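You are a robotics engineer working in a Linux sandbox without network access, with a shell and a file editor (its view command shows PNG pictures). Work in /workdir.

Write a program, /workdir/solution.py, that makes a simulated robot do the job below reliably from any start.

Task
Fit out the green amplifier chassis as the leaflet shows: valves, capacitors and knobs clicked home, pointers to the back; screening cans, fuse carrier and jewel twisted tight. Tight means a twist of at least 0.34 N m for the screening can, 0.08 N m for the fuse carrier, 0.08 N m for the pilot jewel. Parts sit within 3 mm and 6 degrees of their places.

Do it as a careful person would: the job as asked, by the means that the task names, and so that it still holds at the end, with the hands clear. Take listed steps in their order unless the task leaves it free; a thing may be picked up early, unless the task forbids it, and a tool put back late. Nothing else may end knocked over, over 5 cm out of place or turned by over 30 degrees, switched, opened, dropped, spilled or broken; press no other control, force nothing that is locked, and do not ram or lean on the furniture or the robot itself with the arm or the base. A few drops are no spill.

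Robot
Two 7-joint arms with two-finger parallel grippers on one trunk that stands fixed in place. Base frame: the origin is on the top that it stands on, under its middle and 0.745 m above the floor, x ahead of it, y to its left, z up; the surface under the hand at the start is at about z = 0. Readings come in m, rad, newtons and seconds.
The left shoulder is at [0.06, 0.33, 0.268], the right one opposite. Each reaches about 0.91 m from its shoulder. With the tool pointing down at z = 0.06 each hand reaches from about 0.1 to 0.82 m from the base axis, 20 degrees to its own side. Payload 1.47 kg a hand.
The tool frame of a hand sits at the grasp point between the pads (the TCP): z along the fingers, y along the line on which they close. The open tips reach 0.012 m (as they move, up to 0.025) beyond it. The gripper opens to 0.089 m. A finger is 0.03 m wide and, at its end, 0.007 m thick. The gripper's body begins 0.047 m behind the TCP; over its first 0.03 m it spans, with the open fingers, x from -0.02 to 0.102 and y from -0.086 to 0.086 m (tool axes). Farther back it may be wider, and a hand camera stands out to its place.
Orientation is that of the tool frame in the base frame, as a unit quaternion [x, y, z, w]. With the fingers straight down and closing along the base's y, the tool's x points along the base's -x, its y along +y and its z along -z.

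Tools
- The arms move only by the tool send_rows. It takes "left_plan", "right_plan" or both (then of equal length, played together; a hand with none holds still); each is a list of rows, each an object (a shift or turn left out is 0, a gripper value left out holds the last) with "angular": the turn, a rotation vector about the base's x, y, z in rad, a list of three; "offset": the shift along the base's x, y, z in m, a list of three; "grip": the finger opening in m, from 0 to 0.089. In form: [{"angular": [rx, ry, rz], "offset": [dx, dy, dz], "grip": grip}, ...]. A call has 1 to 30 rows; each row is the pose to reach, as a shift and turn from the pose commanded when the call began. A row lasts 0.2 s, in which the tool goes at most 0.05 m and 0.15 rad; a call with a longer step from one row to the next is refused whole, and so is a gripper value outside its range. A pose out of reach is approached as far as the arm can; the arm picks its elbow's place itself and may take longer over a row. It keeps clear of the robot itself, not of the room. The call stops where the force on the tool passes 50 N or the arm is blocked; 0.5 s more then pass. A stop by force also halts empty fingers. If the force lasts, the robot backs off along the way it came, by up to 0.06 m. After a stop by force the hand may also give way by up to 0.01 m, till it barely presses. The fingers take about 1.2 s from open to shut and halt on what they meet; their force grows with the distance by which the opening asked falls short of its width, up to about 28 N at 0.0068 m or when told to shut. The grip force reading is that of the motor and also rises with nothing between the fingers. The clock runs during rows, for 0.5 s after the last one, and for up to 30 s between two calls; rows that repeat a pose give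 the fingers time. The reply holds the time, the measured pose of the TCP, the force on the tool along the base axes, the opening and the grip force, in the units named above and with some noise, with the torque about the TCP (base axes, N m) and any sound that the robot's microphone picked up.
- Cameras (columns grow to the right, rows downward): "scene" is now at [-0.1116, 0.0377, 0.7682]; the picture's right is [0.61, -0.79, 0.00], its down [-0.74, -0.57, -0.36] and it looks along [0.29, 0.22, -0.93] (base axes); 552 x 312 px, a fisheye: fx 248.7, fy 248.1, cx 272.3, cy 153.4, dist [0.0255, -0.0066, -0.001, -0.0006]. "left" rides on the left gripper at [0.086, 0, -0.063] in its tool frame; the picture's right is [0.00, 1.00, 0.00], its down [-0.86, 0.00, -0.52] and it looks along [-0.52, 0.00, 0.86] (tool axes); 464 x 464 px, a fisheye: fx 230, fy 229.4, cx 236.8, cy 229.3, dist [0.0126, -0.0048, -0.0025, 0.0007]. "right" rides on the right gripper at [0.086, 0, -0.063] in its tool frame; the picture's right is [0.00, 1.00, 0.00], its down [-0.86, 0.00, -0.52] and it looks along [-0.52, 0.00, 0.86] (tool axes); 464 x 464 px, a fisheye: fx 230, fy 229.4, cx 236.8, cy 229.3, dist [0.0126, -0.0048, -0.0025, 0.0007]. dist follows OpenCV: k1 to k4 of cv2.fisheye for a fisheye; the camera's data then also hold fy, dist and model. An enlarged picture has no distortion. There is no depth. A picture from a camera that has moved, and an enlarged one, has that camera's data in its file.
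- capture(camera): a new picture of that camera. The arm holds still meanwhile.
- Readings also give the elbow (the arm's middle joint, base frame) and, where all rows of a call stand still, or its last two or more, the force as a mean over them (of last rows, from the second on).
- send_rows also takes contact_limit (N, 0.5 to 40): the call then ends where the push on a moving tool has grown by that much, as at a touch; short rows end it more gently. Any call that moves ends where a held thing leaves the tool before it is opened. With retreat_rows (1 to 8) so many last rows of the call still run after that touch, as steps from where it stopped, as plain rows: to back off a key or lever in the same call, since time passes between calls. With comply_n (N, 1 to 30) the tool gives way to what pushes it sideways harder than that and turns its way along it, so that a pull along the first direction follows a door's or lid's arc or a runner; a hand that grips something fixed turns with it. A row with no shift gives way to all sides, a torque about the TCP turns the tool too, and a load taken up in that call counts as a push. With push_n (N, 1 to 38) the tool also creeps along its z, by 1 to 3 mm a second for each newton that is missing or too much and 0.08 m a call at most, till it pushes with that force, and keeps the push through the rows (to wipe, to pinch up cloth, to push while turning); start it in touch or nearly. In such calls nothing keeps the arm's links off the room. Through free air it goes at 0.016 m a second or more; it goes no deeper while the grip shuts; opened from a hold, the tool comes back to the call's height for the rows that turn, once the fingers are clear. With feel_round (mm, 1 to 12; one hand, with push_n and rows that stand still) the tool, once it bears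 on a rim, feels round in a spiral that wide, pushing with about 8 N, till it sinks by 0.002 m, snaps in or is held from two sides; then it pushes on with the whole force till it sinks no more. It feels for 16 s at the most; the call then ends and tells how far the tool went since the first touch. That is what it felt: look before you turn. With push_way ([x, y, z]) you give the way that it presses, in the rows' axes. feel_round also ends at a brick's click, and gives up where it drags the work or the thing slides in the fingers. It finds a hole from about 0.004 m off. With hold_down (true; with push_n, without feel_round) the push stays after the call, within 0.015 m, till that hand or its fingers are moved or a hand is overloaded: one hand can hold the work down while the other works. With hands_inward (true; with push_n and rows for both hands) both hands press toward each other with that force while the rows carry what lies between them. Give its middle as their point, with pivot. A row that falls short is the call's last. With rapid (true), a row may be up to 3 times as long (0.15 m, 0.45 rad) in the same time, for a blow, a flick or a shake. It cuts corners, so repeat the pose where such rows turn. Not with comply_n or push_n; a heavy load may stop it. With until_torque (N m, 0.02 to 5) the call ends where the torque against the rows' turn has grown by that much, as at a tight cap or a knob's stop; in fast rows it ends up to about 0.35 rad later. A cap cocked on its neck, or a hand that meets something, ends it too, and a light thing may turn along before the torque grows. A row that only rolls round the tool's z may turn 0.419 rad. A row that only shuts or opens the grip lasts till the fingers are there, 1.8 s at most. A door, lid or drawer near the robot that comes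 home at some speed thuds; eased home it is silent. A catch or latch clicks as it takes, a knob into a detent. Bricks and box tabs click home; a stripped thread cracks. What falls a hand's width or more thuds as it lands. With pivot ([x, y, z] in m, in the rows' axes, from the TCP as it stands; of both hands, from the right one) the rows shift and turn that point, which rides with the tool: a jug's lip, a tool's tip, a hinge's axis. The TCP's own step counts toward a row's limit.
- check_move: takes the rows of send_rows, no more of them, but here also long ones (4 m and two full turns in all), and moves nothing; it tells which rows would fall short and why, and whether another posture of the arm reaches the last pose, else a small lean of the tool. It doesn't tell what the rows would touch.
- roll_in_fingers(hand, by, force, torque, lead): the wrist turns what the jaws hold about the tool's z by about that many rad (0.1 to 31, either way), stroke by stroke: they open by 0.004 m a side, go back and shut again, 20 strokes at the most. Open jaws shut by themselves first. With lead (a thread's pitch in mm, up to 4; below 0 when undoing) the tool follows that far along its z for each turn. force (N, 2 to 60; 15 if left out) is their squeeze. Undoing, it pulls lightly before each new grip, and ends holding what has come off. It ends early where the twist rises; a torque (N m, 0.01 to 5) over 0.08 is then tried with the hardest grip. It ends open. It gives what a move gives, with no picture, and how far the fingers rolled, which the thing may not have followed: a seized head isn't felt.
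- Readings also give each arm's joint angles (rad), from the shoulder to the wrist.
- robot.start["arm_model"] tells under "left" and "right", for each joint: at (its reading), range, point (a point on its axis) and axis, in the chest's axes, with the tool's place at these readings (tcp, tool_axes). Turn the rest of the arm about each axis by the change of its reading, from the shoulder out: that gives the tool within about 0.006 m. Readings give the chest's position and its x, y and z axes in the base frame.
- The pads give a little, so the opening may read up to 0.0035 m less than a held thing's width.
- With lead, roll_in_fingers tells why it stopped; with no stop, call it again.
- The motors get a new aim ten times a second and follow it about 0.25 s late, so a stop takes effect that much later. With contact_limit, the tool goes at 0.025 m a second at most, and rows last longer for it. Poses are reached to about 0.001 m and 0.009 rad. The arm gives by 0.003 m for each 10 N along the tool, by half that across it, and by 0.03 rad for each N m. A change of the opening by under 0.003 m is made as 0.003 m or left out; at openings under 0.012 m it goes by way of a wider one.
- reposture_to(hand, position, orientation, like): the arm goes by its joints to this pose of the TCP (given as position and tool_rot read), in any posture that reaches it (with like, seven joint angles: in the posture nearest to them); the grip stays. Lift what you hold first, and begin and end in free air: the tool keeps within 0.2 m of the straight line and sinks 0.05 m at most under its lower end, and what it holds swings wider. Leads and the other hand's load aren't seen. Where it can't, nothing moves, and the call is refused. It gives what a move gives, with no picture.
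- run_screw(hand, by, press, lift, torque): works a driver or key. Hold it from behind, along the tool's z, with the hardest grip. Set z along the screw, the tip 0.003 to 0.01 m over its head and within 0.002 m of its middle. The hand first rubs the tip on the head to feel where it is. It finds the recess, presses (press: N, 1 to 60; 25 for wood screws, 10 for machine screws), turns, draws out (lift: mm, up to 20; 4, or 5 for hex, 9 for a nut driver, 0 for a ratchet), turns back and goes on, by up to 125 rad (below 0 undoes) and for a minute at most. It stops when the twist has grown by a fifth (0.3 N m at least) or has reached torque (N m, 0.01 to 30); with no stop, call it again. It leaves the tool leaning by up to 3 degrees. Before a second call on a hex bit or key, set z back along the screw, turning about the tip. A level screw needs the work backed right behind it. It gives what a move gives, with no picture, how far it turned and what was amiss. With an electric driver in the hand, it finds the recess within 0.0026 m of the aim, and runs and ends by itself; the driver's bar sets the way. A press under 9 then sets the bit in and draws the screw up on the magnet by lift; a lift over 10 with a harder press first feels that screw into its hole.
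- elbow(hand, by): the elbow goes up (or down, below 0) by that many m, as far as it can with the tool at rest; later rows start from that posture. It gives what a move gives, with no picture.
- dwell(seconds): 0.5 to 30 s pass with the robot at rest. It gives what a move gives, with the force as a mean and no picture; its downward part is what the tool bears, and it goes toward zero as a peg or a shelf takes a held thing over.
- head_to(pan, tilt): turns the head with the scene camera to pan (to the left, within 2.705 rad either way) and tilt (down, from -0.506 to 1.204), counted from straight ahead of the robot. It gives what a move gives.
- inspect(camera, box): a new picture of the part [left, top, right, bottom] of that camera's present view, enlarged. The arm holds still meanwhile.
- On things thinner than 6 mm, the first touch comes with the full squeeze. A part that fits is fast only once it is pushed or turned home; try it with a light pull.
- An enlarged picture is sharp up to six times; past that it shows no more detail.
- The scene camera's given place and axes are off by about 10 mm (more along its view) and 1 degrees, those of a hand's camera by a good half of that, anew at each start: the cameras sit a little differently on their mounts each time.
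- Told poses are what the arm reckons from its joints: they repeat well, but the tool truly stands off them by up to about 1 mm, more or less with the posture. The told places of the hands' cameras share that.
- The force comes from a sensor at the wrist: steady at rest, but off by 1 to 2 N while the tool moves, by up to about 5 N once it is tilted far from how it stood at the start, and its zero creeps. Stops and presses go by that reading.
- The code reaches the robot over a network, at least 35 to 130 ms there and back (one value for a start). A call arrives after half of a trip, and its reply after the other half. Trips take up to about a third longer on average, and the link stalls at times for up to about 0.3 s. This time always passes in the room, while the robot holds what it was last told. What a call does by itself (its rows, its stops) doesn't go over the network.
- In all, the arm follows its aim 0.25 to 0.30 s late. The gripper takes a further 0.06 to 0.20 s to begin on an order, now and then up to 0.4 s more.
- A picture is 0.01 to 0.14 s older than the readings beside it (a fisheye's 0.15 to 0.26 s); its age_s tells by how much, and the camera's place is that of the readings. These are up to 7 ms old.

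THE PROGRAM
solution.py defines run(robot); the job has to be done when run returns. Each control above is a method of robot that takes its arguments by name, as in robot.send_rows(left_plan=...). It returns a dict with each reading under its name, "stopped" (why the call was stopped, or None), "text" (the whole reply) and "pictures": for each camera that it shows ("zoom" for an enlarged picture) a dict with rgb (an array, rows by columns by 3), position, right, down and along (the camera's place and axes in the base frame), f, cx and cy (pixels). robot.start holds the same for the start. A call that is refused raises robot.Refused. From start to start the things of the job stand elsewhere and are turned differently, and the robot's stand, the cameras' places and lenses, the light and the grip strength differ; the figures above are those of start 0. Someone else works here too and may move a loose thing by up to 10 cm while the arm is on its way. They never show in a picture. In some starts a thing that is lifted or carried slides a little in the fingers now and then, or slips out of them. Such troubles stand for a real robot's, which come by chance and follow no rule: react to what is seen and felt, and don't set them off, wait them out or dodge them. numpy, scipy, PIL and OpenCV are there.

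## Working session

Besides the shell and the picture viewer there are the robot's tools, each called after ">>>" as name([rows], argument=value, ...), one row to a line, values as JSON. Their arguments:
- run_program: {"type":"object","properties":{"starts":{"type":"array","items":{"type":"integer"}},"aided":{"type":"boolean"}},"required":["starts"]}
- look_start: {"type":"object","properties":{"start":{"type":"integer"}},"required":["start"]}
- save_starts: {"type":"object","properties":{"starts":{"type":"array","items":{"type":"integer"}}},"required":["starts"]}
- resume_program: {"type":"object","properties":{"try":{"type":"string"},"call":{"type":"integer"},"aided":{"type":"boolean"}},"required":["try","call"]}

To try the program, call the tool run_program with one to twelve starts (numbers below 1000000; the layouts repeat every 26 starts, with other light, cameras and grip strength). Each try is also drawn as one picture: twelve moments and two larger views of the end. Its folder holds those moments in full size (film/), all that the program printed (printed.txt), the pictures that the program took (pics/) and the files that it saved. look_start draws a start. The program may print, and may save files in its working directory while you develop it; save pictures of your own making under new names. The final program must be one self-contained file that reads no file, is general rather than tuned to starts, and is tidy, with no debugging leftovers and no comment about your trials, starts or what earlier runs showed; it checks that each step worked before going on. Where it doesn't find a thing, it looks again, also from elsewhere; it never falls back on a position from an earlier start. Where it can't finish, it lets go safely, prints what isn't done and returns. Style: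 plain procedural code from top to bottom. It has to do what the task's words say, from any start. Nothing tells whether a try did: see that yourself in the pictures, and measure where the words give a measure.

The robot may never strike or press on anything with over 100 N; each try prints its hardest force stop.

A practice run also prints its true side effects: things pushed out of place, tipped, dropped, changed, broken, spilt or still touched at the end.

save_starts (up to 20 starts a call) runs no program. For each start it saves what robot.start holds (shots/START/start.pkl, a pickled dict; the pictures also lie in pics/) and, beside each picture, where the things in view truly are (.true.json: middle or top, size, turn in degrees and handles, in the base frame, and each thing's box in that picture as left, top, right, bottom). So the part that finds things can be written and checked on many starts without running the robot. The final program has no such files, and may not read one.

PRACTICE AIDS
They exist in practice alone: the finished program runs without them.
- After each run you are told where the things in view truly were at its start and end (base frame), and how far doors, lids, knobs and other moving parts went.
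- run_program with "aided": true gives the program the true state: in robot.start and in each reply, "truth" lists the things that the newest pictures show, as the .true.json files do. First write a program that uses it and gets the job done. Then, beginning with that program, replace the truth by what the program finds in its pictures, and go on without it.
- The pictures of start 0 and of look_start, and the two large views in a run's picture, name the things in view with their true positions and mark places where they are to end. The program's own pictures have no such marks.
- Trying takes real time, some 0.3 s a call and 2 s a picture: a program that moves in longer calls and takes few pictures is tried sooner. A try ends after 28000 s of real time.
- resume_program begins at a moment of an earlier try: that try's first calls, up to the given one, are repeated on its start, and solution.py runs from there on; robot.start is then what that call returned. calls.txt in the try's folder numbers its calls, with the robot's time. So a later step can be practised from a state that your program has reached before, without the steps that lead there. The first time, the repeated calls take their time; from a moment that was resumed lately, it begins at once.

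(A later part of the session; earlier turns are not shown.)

```bash
cd /workdir; ls; ls dev; wc -l dev/*.py; cat dev/core0.py dev/ik0.py dev/x0.py
```

```text
dev
pics
runs
shots
solution.py
start0
cal0.pkl
cal2.pkl
cal5.pkl
core0.py
e1.py
e2.py
e3.py
e4.py
e5.py
e6.py
e7.py
e8.py
ik0.py
kin.py
last.sh
lib0.py
m1.py
m2.py
m3.py
m4.py
m5.py
m6.py
mont.py
ortho.py
tab.py
v.png
x0.py
   71 dev/core0.py
   19 dev/e1.py
   17 dev/e2.py
   12 dev/e3.py
   21 dev/e4.py
   27 dev/e5.py
   35 dev/e6.py
   41 dev/e7.py
    5 dev/e8.py
   47 dev/ik0.py
   20 dev/kin.py
  118 dev/lib0.py
   21 dev/m1.py
    6 dev/m2.py
   52 dev/m3.py
   51 dev/m4.py
    8 dev/m5.py
   33 dev/m6.py
   15 dev/mont.py
   21 dev/ortho.py
   17 dev/tab.py
   53 dev/x0.py
  710 total
import numpy as np, cv2, time, pickle
from scipy.spatial.transform import Rotation as Rot
np.set_printoptions(precision=4, suppress=True, linewidth=160)
S={}
def A(*a): return np.array(a,float)
def unit(v): v=np.asarray(v,float); return v/np.linalg.norm(v)
def rz(a): return Rot.from_rotvec([0,0,a]).as_matrix()
def rv(v): return Rot.from_rotvec(v).as_matrix()
DOWN=np.diag([-1.,1.,-1.])
def down(yaw_deg, tilt_deg=0):
    return rz(np.radians(yaw_deg))@DOWN@rv([0,np.radians(tilt_deg),0])
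def note(r):
    for k,v in r.items():
        if k not in('pictures',): S[k]=v
    for c,p in r.get('pictures',{}).items(): S['pic_'+c]=p
    return r
def init(robot):
    S['robot']=robot; note(robot.start); S['log']=[]
def pose(h): return np.array(S[h+'_position'],float), Rot.from_quat(S[h+'_tool_rot']).as_matrix()
def move(h,p=None,R=None,grip=None,step=0.045,astep=0.14,hold=0,**kw):
    p0,R0=pose(h)
    p=p0 if p is None else np.asarray(p,float); R=R0 if R is None else R
    d=p-p0; w=Rot.from_matrix(R@R0.T).as_rotvec()
    n=max(1,int(np.ceil(max(np.linalg.norm(d)/step,np.linalg.norm(w)/astep))))
    done=0
    while done<n:
        m=min(30-hold,n-done)
        rows=[dict(offset=(d*(i+1)/n).tolist(),angular=(w*(i+1)/n).tolist()) for i in range(m)]
        if grip is not None:
            for r in rows: r['grip']=float(grip)
        rows+=[rows[-1]]*hold
        r=note(S['robot'].send_rows(**{h+'_plan':rows},**kw)); done+=m
        if r['stopped']: print('STOPPED',r['stopped']); break
    return r
def grip(h,g):
    return note(S['robot'].send_rows(**{h+'_plan':[dict(grip=float(g))]}))
def project(pic,P):
    P=np.atleast_2d(P)-pic['position']
    x,y,z=P@pic['right'],P@pic['down'],P@pic['along']
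    if pic.get('model')=='fisheye':
        r=np.hypot(x,y)+1e-12; t=np.arctan2(r,z); k=pic['dist']
        td=t*(1+k[0]*t**2+k[1]*t**4+k[2]*t**6+k[3]*t**8)
        return np.c_[pic['cx']+pic['f']*td*x/r,pic['cy']+pic['fy']*td*y/r]
    return np.c_[pic['cx']+pic['f']*x/z,pic['cy']+pic['f']*y/z]
def camnow(h):
    p,R=pose(h); c=dict(S['pic_'+h]) if 'pic_'+h in S else dict(f=230,fy=229.4,cx=236.8,cy=229.3,dist=[0.0126,-0.0048,-0.0025,0.0007],model='fisheye')
    c['position']=p+R@A(0.0868,0,-0.063); c['right']=R@A(0,1,0); c['down']=R@A(-0.8568,0,-0.5157); c['along']=R@A(-0.5157,0,0.8568)
    return c
def zoom(h,P,half,tag=''):
    c=camnow(h); u=project(c,P)[0]; d=np.linalg.norm(np.asarray(P)-c['position'])
    s=max(c['f']*half/d,12)
    box=[int(max(0,u[0]-s)),int(max(0,u[1]-s)),int(min(464,u[0]+s)),int(min(464,u[1]+s))]
    r=S['robot'].inspect(camera=h,box=box); z=r['pictures']['zoom']
    z['tcp'],z['R']=pose(h); z['tag']=tag; z['hand']=h; z['box']=box; z['joints']=S[h+'_joint angles']; z['gap']=S[h+'_finger_gap']
    if 'truth' in r: S['truth']=r['truth']; z['truth']=r['truth']
    S['log'].append(z)
    return z
def cap(h,tag=''):
    r=note(S['robot'].capture(camera=h)); z=r['pictures'][h]
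    if h!='scene': z['tcp'],z['R']=pose(h)
    z['tag']=tag; z['hand']=h
    if 'truth' in r: z['truth']=r['truth']
    S['log'].append(z)
    return z
def save(): pickle.dump(S['log'],open('log.pkl','wb'))
def show(h,tag=''):
    print(tag,'t=%.1f'%S['clock'],np.array(S[h+'_position']),'F',S[h+'_ft_force'],'T',S[h+'_torque'],'gap',S[h+'_finger_gap'],'gf',S[h+'_grasp_force'],'stop',S['stopped'])
def place_cam(P,yaw,dist,tilt=0,elev=None):
    """tool pose with the camera straight over P"""
    R=down(yaw,tilt)
    return np.asarray(P)+A(0,0,dist)-R@A(0.0868,0,-0.063),R
UPPER=A(0.0525,0,0.293); FORE=A(-0.0775,0,0.3425); WRIST=A(-0.076,0,0.2468)
SH={'left':A(0.06,0.33,0.268),'right':A(0.06,-0.33,0.268)}
SG={'left':A(-1,1,-1,1,-1,1,-1),'right':np.ones(7)}
QLO=A(-3.054,-2.024,-3.054,-0.052,-3.054,-1.658,-3.054); QHI=A(3.054,2.059,3.054,3.159,3.054,3.106,3.054)
def Rz(a):
    a=np.asarray(a,float); c,s,o=np.cos(a),np.sin(a),np.zeros(a.shape)
    return np.stack([c,-s,o,s,c,o,o,o,o+1],-1).reshape(a.shape+(3,3))
def Ry(a):
    a=np.asarray(a,float); c,s,o=np.cos(a),np.sin(a),np.zeros(a.shape)
    return np.stack([c,o,s,o,o+1,o,-s,o,c],-1).reshape(a.shape+(3,3))
def fk(h,q):
    q=np.asarray(q)*SG[h]
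    R3=Rz(q[...,0])@Ry(q[...,1])@Rz(q[...,2]); E=SH[h]+R3@UPPER
    R4=R3@Ry(q[...,3]); W=E+R4@FORE; R6=R4@Rz(q[...,4])@Ry(q[...,5])
    return W+R6@WRIST,R6@Rz(q[...,6]+np.pi),E,W
def ik(h,p,R,n=90):
    """all postures, sampled over the last joint"""
    q7=np.tile(np.linspace(-2.95,2.95,n),2); side=np.repeat([1,-1],n)
    R6=R@Rz(-q7-np.pi); W=p-R6@WRIST; d=W-SH[h]; L=np.linalg.norm(d,axis=1)
    a,b=np.linalg.norm(UPPER),np.linalg.norm(FORE)
    c=(L**2-a*a-b*b)/(2*a*b); ok=np.abs(c)<0.999
    q4=np.arccos(np.clip(c,-1,1))+np.arctan2(UPPER[0],UPPER[2])-np.arctan2(FORE[0],FORE[2])
    d4=Ry(-q4)@UPPER+FORE
    u,v=(d*R6[:,:,0]).sum(1),(d*R6[:,:,2]).sum(1); k=d4[:,2]/np.hypot(u,v); ok&=np.abs(k)<1
    ang=np.arctan2(u,v)+side*np.arccos(np.clip(k,-1,1))
    f=np.sin(ang)[:,None]*R6[:,:,0]+np.cos(ang)[:,None]*R6[:,:,2]
    x=(d-d4[:,2:]*f)/d4[:,:1]; R4=np.stack([x,np.cross(f,x),f],-1)
    y6=np.einsum('nji,nj->ni',R4,R6[:,:,1]); q5=np.arctan2(-y6[:,0],y6[:,1]); q6=(-ang+2.0)%(2*np.pi)-2.0
    R3=R4@Ry(-q4); out=[]
    for s in (1,-1):
        q=np.c_[np.arctan2(s*R3[:,1,2],s*R3[:,0,2]),s*np.arccos(np.clip(R3[:,2,2],-1,1)),np.arctan2(s*R3[:,2,1],-s*R3[:,2,0]),q4,q5,q6,q7]*SG[h]
        out.append(q[ok&(q>QLO+0.05).all(1)&(q<QHI-0.05).all(1)])
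    return np.vstack(out)
def best_ik(h,p,R):
    q=ik(h,p,R)
    if not len(q): return None
    E=fk(h,q)[2]
    cost=-3*E[:,2]+0.1*q[:,2]**2+0.1*q[:,4]**2+0.02*q[:,0]**2+0.01*q[:,6]**2
    return q[cost.argmin()]
def frame(z,x):
    z=unit(z); x=unit(np.asarray(x,float)-z*(z@np.asarray(x,float))); return np.c_[x,np.cross(z,x),z]
def dwell(s=0.5): return note(S['robot'].dwell(seconds=s))
def rep(h,p,R,verbose=True):
    t=S['clock']; q=best_ik(h,p,R)
    r=note(S['robot'].reposture_to(hand=h,position=list(map(float,p)),orientation=Rot.from_matrix(R).as_quat().tolist(),like=q.tolist()))
    if verbose: print('rep %.1f'%(r['clock']-t),r['stopped'],np.array(r[h+'_position'])-p,r[h+'_joint angles'],q.round(2))
    return r
Rc=rz(np.radians(-135)); O=A(0.4546,0.2488,0)
def CH(x,y,z): return O+Rc@A(x,y,z)/1000
def extra(r):
    base=('clock','left_','right_','chest','head','left j','right j')
    return ' | '.join(l for l in r['text'].split('\n') if not l.startswith(base))
def sh(h,tag,r=None):
    p,R=pose(h)
    print('%-8s t=%.1f'%(tag,S['clock']),(Rc.T@(p-O)*1000).round(1),'F',S[h+'_ft_force'],'T',S[h+'_torque'],'gap',S[h+'_finger_gap'],'gf',S[h+'_grasp_force'],extra(r) if r else '')
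def rows(h,rr,**k): return note(S['robot'].send_rows(**{h+'_plan':rr},**k))
def go(h,p,R,g=None):
    """move along my own joint path"""
    q0=np.array(S[h+'_joint angles']); q1=best_ik(h,p,R); p0,R0=pose(h)
    P,RR,_,_=fk(h,q0+np.linspace(0,1,200)[:,None]*(q1-q0)); P[:,2]=np.maximum(P[:,2],min(p0[2],p[2]))
    pts=[]; lp,lR=p0,R0
    for i in range(1,200):
        if np.linalg.norm(P[i]-lp)>0.04 or Rot.from_matrix(RR[i]@lR.T).magnitude()>0.115 or i==199: pts.append((P[i],RR[i])); lp,lR=P[i],RR[i]
    while pts:
        p0,R0=pose(h); ch,pts=pts[:22],pts[22:]
        r=rows(h,[dict(offset=(a-p0).tolist(),angular=Rot.from_matrix(b@R0.T).as_rotvec().tolist(),**({} if g is None else dict(grip=g))) for a,b in ch])
        if r['stopped']: print('GO STOP',r['stopped']); return
def truth(name,near):
    tt=[t for t in S['truth'] if name in t['name']]
    return min(tt,key=lambda t:np.linalg.norm(A(*t['centre'])[:2]-np.asarray(near)[:2]))
def tell(name,near):
    t=truth(name,near); print('   truth',t['name'],(Rc.T@(A(*t['centre'])-O)*1000).round(1),'yaw',t['yaw'],'tilt',t['tilt'],t['foot_top_z'])
def up(h,dz,**k): return move(h,pose(h)[0]+A(0,0,dz),**k)
def push(h,n,nrows=8,**k): return rows(h,[dict()]*nrows,push_n=n,**k)
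O=O+Rc@A(-0.0011,0.0002,0)
def rayp(pic,u,v):
    return np.c_[pic['right'],pic['down'],pic['along']]@A((u-pic['cx'])/pic['f'],(v-pic['cy'])/pic['f'],1)
def redpos(pic,z):
    a=pic['rgb'].astype(float); m=(a[:,:,0]>2.2*a[:,:,1])&(a[:,:,0]>60); v,u=np.nonzero(m); d=rayp(pic,u.mean(),v.mean())
    return pic['position']+d*(z-pic['position'][2])/d[2]
def centre_pick(h,P,ztcp,yaws,g):
    for k,y in enumerate(yaws):
        R=down(y)
        if k==0: go(h,A(P[0],P[1],0.2),R,g); move(h,A(P[0],P[1],ztcp),R)
        else: grip(h,g); move(h,A(P[0],P[1],ztcp),R)
        r=grip(h,0); sh(h,'grip',r)
    up(h,0.2-ztcp)
def roll(h,**k):
    r=note(S['robot'].roll_in_fingers(hand=h,**k)); sh(h,'roll',r); return r
def yawof(h):
    R=pose(h)[1]; return np.degrees(np.arctan2(-R[1,0],-R[0,0]))
def twist_test(h,total,step,n=4,tmax=1.0):
    done=0
    while done<total:
        k=max(1,int(np.ceil(step/0.14)))
        rr=[dict(angular=[0,0,-step*(i+1)/k]) for i in range(k)]
        r=rows(h,rr+[rr[-1]]*2,push_n=n); done+=step
        print('%.2f yaw %.1f z %.1f'%(done,yawof(h),pose(h)[0][2]*1000),S[h+'_ft_force'],S[h+'_torque'],S[h+'_finger_gap'],extra(r))
        if abs(S[h+'_torque'][2])>0.04: step=0.05
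        if abs(S[h+'_torque'][2])>tmax or 'crack' in r['text']: break
```

```bash
cd /workdir; cat runs/013_start10/printed.txt | tail -80; ls runs; cat solution.py | tail -60
```

```text
1.10 yaw -107.4 z 97.0 [2.7, 1.5, 5.2] [-0.22, -0.04, 0.14] 0.0216 
1.15 yaw -110.4 z 97.0 [1.9, 1.6, 6.0] [-0.34, -0.18, 0.15] 0.0216 
1.20 yaw -112.8 z 96.9 [2.4, 1.4, 5.9] [-0.4, -0.21, 0.17] 0.0216 
1.25 yaw -115.7 z 96.9 [4.6, 1.0, 2.5] [-0.35, -0.01, 0.18] 0.0216 
1.30 yaw -118.5 z 96.9 [5.1, 1.0, 2.2] [-0.39, 0.11, 0.24] 0.0212 
1.35 yaw -121.5 z 96.9 [4.0, 1.2, 4.8] [-0.44, 0.19, 0.27] 0.0212 
1.40 yaw -124.2 z 96.9 [4.2, 1.4, 4.6] [-0.46, 0.18, 0.27] 0.0212 
1.45 yaw -127.3 z 96.9 [5.3, 0.2, 6.2] [-0.35, 0.2, 0.24] 0.0212 
1.50 yaw -129.4 z 96.9 [3.6, 1.6, 5.5] [-0.68, 0.13, 0.58] 0.0212 
1.55 yaw -132.0 z 96.9 [3.7, 0.9, 5.4] [-0.87, 0.2, 0.77] 0.0212 
1.60 yaw -134.5 z 96.9 [4.6, 1.1, 4.8] [-1.1, 0.3, 0.92] 0.0216 
1.65 yaw -138.6 z 96.9 [5.2, 0.4, 3.7] [-0.43, -0.07, 0.17] 0.0212 
1.70 yaw -141.5 z 96.9 [6.6, -0.2, 3.7] [-0.3, 0.21, 0.23] 0.0212 
1.75 yaw -144.8 z 96.9 [6.0, -0.6, 3.7] [-0.08, -0.03, 0.02] 0.0212 heard: pop
1.80 yaw -147.5 z 96.9 [6.1, -0.5, 3.7] [-0.09, 0.02, 0.01] 0.0212 
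1.85 yaw -150.6 z 96.9 [5.0, 0.0, 4.0] [-0.12, -0.04, 0.0] 0.0212 
1.90 yaw -153.5 z 96.9 [5.8, -0.4, 3.6] [-0.05, -0.08, 0.0] 0.0212 
1.95 yaw -156.3 z 96.7 [6.8, 0.4, 3.8] [-0.13, -0.11, -0.03] 0.0212 
2.00 yaw -159.4 z 96.7 [5.9, 0.0, 4.0] [-0.07, -0.11, -0.01] 0.0212 
2.05 yaw -161.9 z 96.7 [6.1, -0.1, 3.5] [-0.17, -0.01, 0.0] 0.0212 
2.10 yaw -164.7 z 96.7 [6.0, -0.1, 3.8] [-0.14, -0.03, 0.01] 0.0212 
2.15 yaw -167.7 z 96.7 [5.9, 0.0, 4.2] [-0.14, -0.01, 0.01] 0.0212 
2.20 yaw -170.7 z 96.7 [6.2, -0.2, 3.8] [-0.04, -0.12, 0.01] 0.0212 
2.25 yaw -173.5 z 96.7 [6.1, 0.2, 3.6] [-0.03, -0.14, 0.0] 0.0212 
2.30 yaw -176.3 z 96.6 [6.1, 0.6, 3.5] [-0.02, -0.12, 0.01] 0.0212 
2.35 yaw -179.3 z 96.6 [5.6, 0.5, 3.7] [-0.04, -0.16, 0.01] 0.0212 
2.40 yaw 178.1 z 96.6 [6.2, -0.2, 3.7] [0.06, -0.12, 0.02] 0.0212 
2.45 yaw 175.2 z 96.6 [6.8, 0.4, 3.5] [-0.02, -0.08, 0.01] 0.0212 
2.50 yaw 172.1 z 96.6 [5.6, 0.6, 3.8] [-0.13, -0.07, -0.03] 0.0212 
2.55 yaw 169.3 z 96.6 [6.1, 0.7, 4.0] [-0.22, -0.02, 0.0] 0.0212 
2.60 yaw 166.4 z 96.6 [6.1, -0.7, 2.1] [-0.2, 0.0, 0.0] 0.0212 
2.65 yaw 163.6 z 96.6 [5.9, -0.5, 4.0] [-0.21, 0.07, 0.0] 0.0212 
2.70 yaw 160.8 z 96.6 [5.2, -0.7, 4.3] [-0.22, 0.05, -0.02] 0.0212 
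2.75 yaw 157.9 z 96.6 [6.1, -1.2, 1.7] [-0.15, 0.0, 0.0] 0.0212 
2.80 yaw 154.7 z 96.6 [5.0, -1.4, 4.2] [-0.12, 0.01, 0.0] 0.0212 
2.85 yaw 152.2 z 96.6 [5.2, -1.1, 3.8] [-0.2, 0.03, 0.0] 0.0212 
2.90 yaw 149.4 z 96.6 [5.4, -1.2, 4.0] [-0.17, 0.05, 0.01] 0.0212 
2.95 yaw 146.2 z 96.5 [5.3, -1.2, 4.3] [-0.14, 0.09, 0.02] 0.0212 
3.00 yaw 143.6 z 96.5 [5.0, -1.5, 4.3] [-0.13, 0.08, 0.01] 0.0212 
3.05 yaw 140.6 z 96.5 [5.7, -1.5, 4.3] [-0.18, 0.09, 0.02] 0.0212 
3.10 yaw 137.9 z 96.5 [6.0, -1.7, 4.2] [-0.12, 0.09, 0.02] 0.0212 
3.15 yaw 135.1 z 96.5 [5.6, -1.4, 4.2] [-0.14, 0.06, 0.0] 0.0212 
3.20 yaw 131.9 z 96.5 [5.5, -1.5, 4.1] [-0.16, 0.08, 0.01] 0.0212 
3.25 yaw 129.3 z 96.5 [5.4, -1.6, 4.2] [-0.16, 0.06, 0.01] 0.0212 
3.30 yaw 126.5 z 96.5 [5.8, -1.4, 3.8] [-0.19, 0.06, 0.01] 0.0212 
3.35 yaw 123.5 z 96.4 [5.8, -1.4, 4.2] [-0.15, 0.03, 0.0] 0.0212 
3.40 yaw 120.7 z 96.4 [7.2, -1.6, 1.8] [-0.17, 0.06, 0.0] 0.0212 
3.45 yaw 117.7 z 96.4 [5.6, -1.0, 4.4] [-0.15, 0.03, 0.0] 0.0212 
3.50 yaw 114.7 z 96.4 [6.9, -1.6, 1.6] [-0.19, 0.04, 0.01] 0.0212 
3.55 yaw 112.0 z 96.4 [6.5, -1.6, 4.1] [-0.14, 0.1, 0.01] 0.0212 
3.60 yaw 109.4 z 96.4 [5.9, -1.2, 3.9] [-0.16, 0.03, 0.02] 0.0212 
3.65 yaw 106.5 z 96.4 [6.4, -1.0, 3.7] [-0.13, 0.12, 0.02] 0.0212 
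3.70 yaw 103.4 z 96.6 [5.5, -0.8, 4.1] [-0.14, 0.02, 0.02] 0.0212 
3.75 yaw 100.9 z 96.6 [5.8, -1.2, 4.2] [-0.11, 0.03, 0.01] 0.0212 
3.80 yaw 97.8 z 96.5 [6.4, -1.6, 4.0] [-0.12, 0.06, 0.01] 0.0212 
3.85 yaw 94.9 z 96.5 [6.5, -1.1, 3.9] [-0.15, 0.18, 0.01] 0.0212 
3.90 yaw 92.3 z 96.5 [6.4, -0.8, 4.1] [-0.15, 0.17, 0.02] 0.0212 
3.95 yaw 89.2 z 96.5 [5.9, -2.2, 2.1] [-0.12, 0.07, -0.02] 0.0212 
4.00 yaw 86.2 z 96.5 [6.3, -2.5, 1.9] [-0.13, 0.06, 0.0] 0.0212 
4.05 yaw 83.7 z 96.4 [4.9, -2.3, 4.4] [-0.13, 0.03, 0.0] 0.0212 
4.10 yaw 80.6 z 96.4 [5.3, -2.3, 4.4] [-0.11, 0.11, 0.0] 0.0212 
4.15 yaw 77.7 z 96.4 [5.0, -2.3, 2.2] [-0.11, 0.01, 0.01] 0.0212 
4.20 yaw 74.9 z 96.4 [3.4, -0.8, 3.0] [-0.15, 0.09, -0.01] 0.0212 
4.25 yaw 72.1 z 96.4 [3.3, -1.6, 3.1] [-0.07, 0.11, 0.01] 0.0212 
4.30 yaw 69.0 z 96.4 [3.3, -1.1, 3.3] [-0.12, 0.02, 0.0] 0.0212 
4.35 yaw 66.3 z 96.4 [3.2, -1.0, 5.1] [-0.09, 0.14, 0.02] 0.0212 
4.40 yaw 63.5 z 96.4 [2.4, -0.6, 5.2] [-0.1, 0.06, -0.01] 0.0212 
4.45 yaw 60.5 z 96.4 [3.2, -1.5, 3.2] [-0.07, 0.02, 0.0] 0.0212 
4.50 yaw 58.0 z 96.2 [3.6, -1.5, 3.2] [-0.07, 0.15, 0.01] 0.0212 
4.55 yaw 54.7 z 96.2 [3.7, -1.6, 3.5] [-0.09, 0.17, 0.03] 0.0212 
4.60 yaw 52.2 z 96.2 [3.2, -1.3, 3.6] [-0.15, 0.02, 0.01] 0.0212 
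4.65 yaw 49.0 z 96.2 [3.8, -1.4, 3.3] [-0.07, 0.14, -0.01] 0.0212 
4.70 yaw 46.2 z 96.1 [3.6, -1.3, 3.2] [-0.11, 0.07, 0.01] 0.0212 
4.75 yaw 43.6 z 96.1 [3.7, -1.4, 2.8] [-0.04, 0.14, 0.0] 0.0212 
4.80 yaw 40.7 z 96.1 [4.4, -1.5, 3.1] [0.0, 0.25, 0.01] 0.0212 
4.85 yaw 37.7 z 96.1 [3.4, -1.6, 5.3] [0.03, 0.2, 0.0] 0.0212 
4.90 yaw 35.2 z 96.0 [3.4, -1.5, 5.3] [-0.02, 0.23, 0.01] 0.0212 
4.95 yaw 31.9 z 96.0 [2.9, -1.4, 5.5] [-0.02, 0.21, 0.0] 0.0212 
5.00 yaw 29.2 z 96.0 [3.7, -1.9, 2.9] [0.02, 0.19, 0.0] 0.0212 
5.05 yaw 26.3 z 96.0 [2.5, -1.7, 5.0] [0.05, 0.18, 0.0] 0.0212 
003_start1
004_start0
005_start0
006_start0
007_start0
007_start2
007_start5
008_start0
009_start0
010_start0
011_start2
012_start10
013_start10
    if verbose: print('rep %.1f'%(r['clock']-t),r['stopped'],np.array(r[h+'_position'])-p,r[h+'_joint angles'],q.round(2))
    return r
Rc=rz(np.radians(-135)); O=A(0.4546,0.2488,0)
def CH(x,y,z): return O+Rc@A(x,y,z)/1000
def extra(r):
    base=('clock','left_','right_','chest','head','left j','right j')
    return ' | '.join(l for l in r['text'].split('\n') if not l.startswith(base))
def sh(h,tag,r=None):
    p,R=pose(h)
    print('%-8s t=%.1f'%(tag,S['clock']),(Rc.T@(p-O)*1000).round(1),'F',S[h+'_ft_force'],'T',S[h+'_torque'],'gap',S[h+'_finger_gap'],'gf',S[h+'_grasp_force'],extra(r) if r else '')
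def rows(h,rr,**k): return note(S['robot'].send_rows(**{h+'_plan':rr},**k))
def go(h,p,R,g=None):
    """move along my own joint path"""
    q0=np.array(S[h+'_joint angles']); q1=best_ik(h,p,R); p0,R0=pose(h)
    P,RR,_,_=fk(h,q0+np.linspace(0,1,200)[:,None]*(q1-q0)); P[:,2]=np.maximum(P[:,2],min(p0[2],p[2]))
    pts=[]; lp,lR=p0,R0
    for i in range(1,200):
        if np.linalg.norm(P[i]-lp)>0.04 or Rot.from_matrix(RR[i]@lR.T).magnitude()>0.115 or i==199: pts.append((P[i],RR[i])); lp,lR=P[i],RR[i]
    while pts:
        p0,R0=pose(h); ch,pts=pts[:22],pts[22:]
        r=rows(h,[dict(offset=(a-p0).tolist(),angular=Rot.from_matrix(b@R0.T).as_rotvec().tolist(),**({} if g is None else dict(grip=g))) for a,b in ch])
        if r['stopped']: print('GO STOP',r['stopped']); return
def truth(name,near):
    tt=[t for t in S['truth'] if name in t['name']]
    return min(tt,key=lambda t:np.linalg.norm(A(*t['centre'])[:2]-np.asarray(near)[:2]))
def tell(name,near):
    t=truth(name,near); print('   truth',t['name'],(Rc.T@(A(*t['centre'])-O)*1000).round(1),'yaw',t['yaw'],'tilt',t['tilt'],t['foot_top_z'])
def up(h,dz,**k): return move(h,pose(h)[0]+A(0,0,dz),**k)
def push(h,n,nrows=8,**k): return rows(h,[dict()]*nrows,push_n=n,**k)
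O=O+Rc@A(-0.0011,0.0002,0)
def rayp(pic,u,v):
    return np.c_[pic['right'],pic['down'],pic['along']]@A((u-pic['cx'])/pic['f'],(v-pic['cy'])/pic['f'],1)
def redpos(pic,z):
    a=pic['rgb'].astype(float); m=(a[:,:,0]>2.2*a[:,:,1])&(a[:,:,0]>60); v,u=np.nonzero(m); d=rayp(pic,u.mean(),v.mean())
    return pic['position']+d*(z-pic['position'][2])/d[2]
def centre_pick(h,P,ztcp,yaws,g):
    for k,y in enumerate(yaws):
        R=down(y)
        if k==0: go(h,A(P[0],P[1],0.2),R,g); move(h,A(P[0],P[1],ztcp),R)
        else: grip(h,g); move(h,A(P[0],P[1],ztcp),R)
        r=grip(h,0); sh(h,'grip',r)
    up(h,0.2-ztcp)
def roll(h,**k):
    r=note(S['robot'].roll_in_fingers(hand=h,**k)); sh(h,'roll',r); return r
def yawof(h):
    R=pose(h)[1]; return np.degrees(np.arctan2(-R[1,0],-R[0,0]))
def twist_test(h,total,step,n=4,tmax=1.0):
    done=0
    while done<total:
        k=max(1,int(np.ceil(step/0.14)))
        rr=[dict(angular=[0,0,-step*(i+1)/k]) for i in range(k)]
        r=rows(h,rr+[rr[-1]]*2,push_n=n); done+=step
        print('%.2f yaw %.1f z %.1f'%(done,yawof(h),pose(h)[0][2]*1000),S[h+'_ft_force'],S[h+'_torque'],S[h+'_finger_gap'],extra(r))
        if abs(S[h+'_torque'][2])>0.04: step=0.05
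        if abs(S[h+'_torque'][2])>tmax or 'crack' in r['text']: break
def run(robot):
    init(robot); h='left'
    print(S['left_joint angles'])
    twist_test(h,5.0,0.25)
    zoom(h,CH(-73,-62,80),0.025,'in')
```

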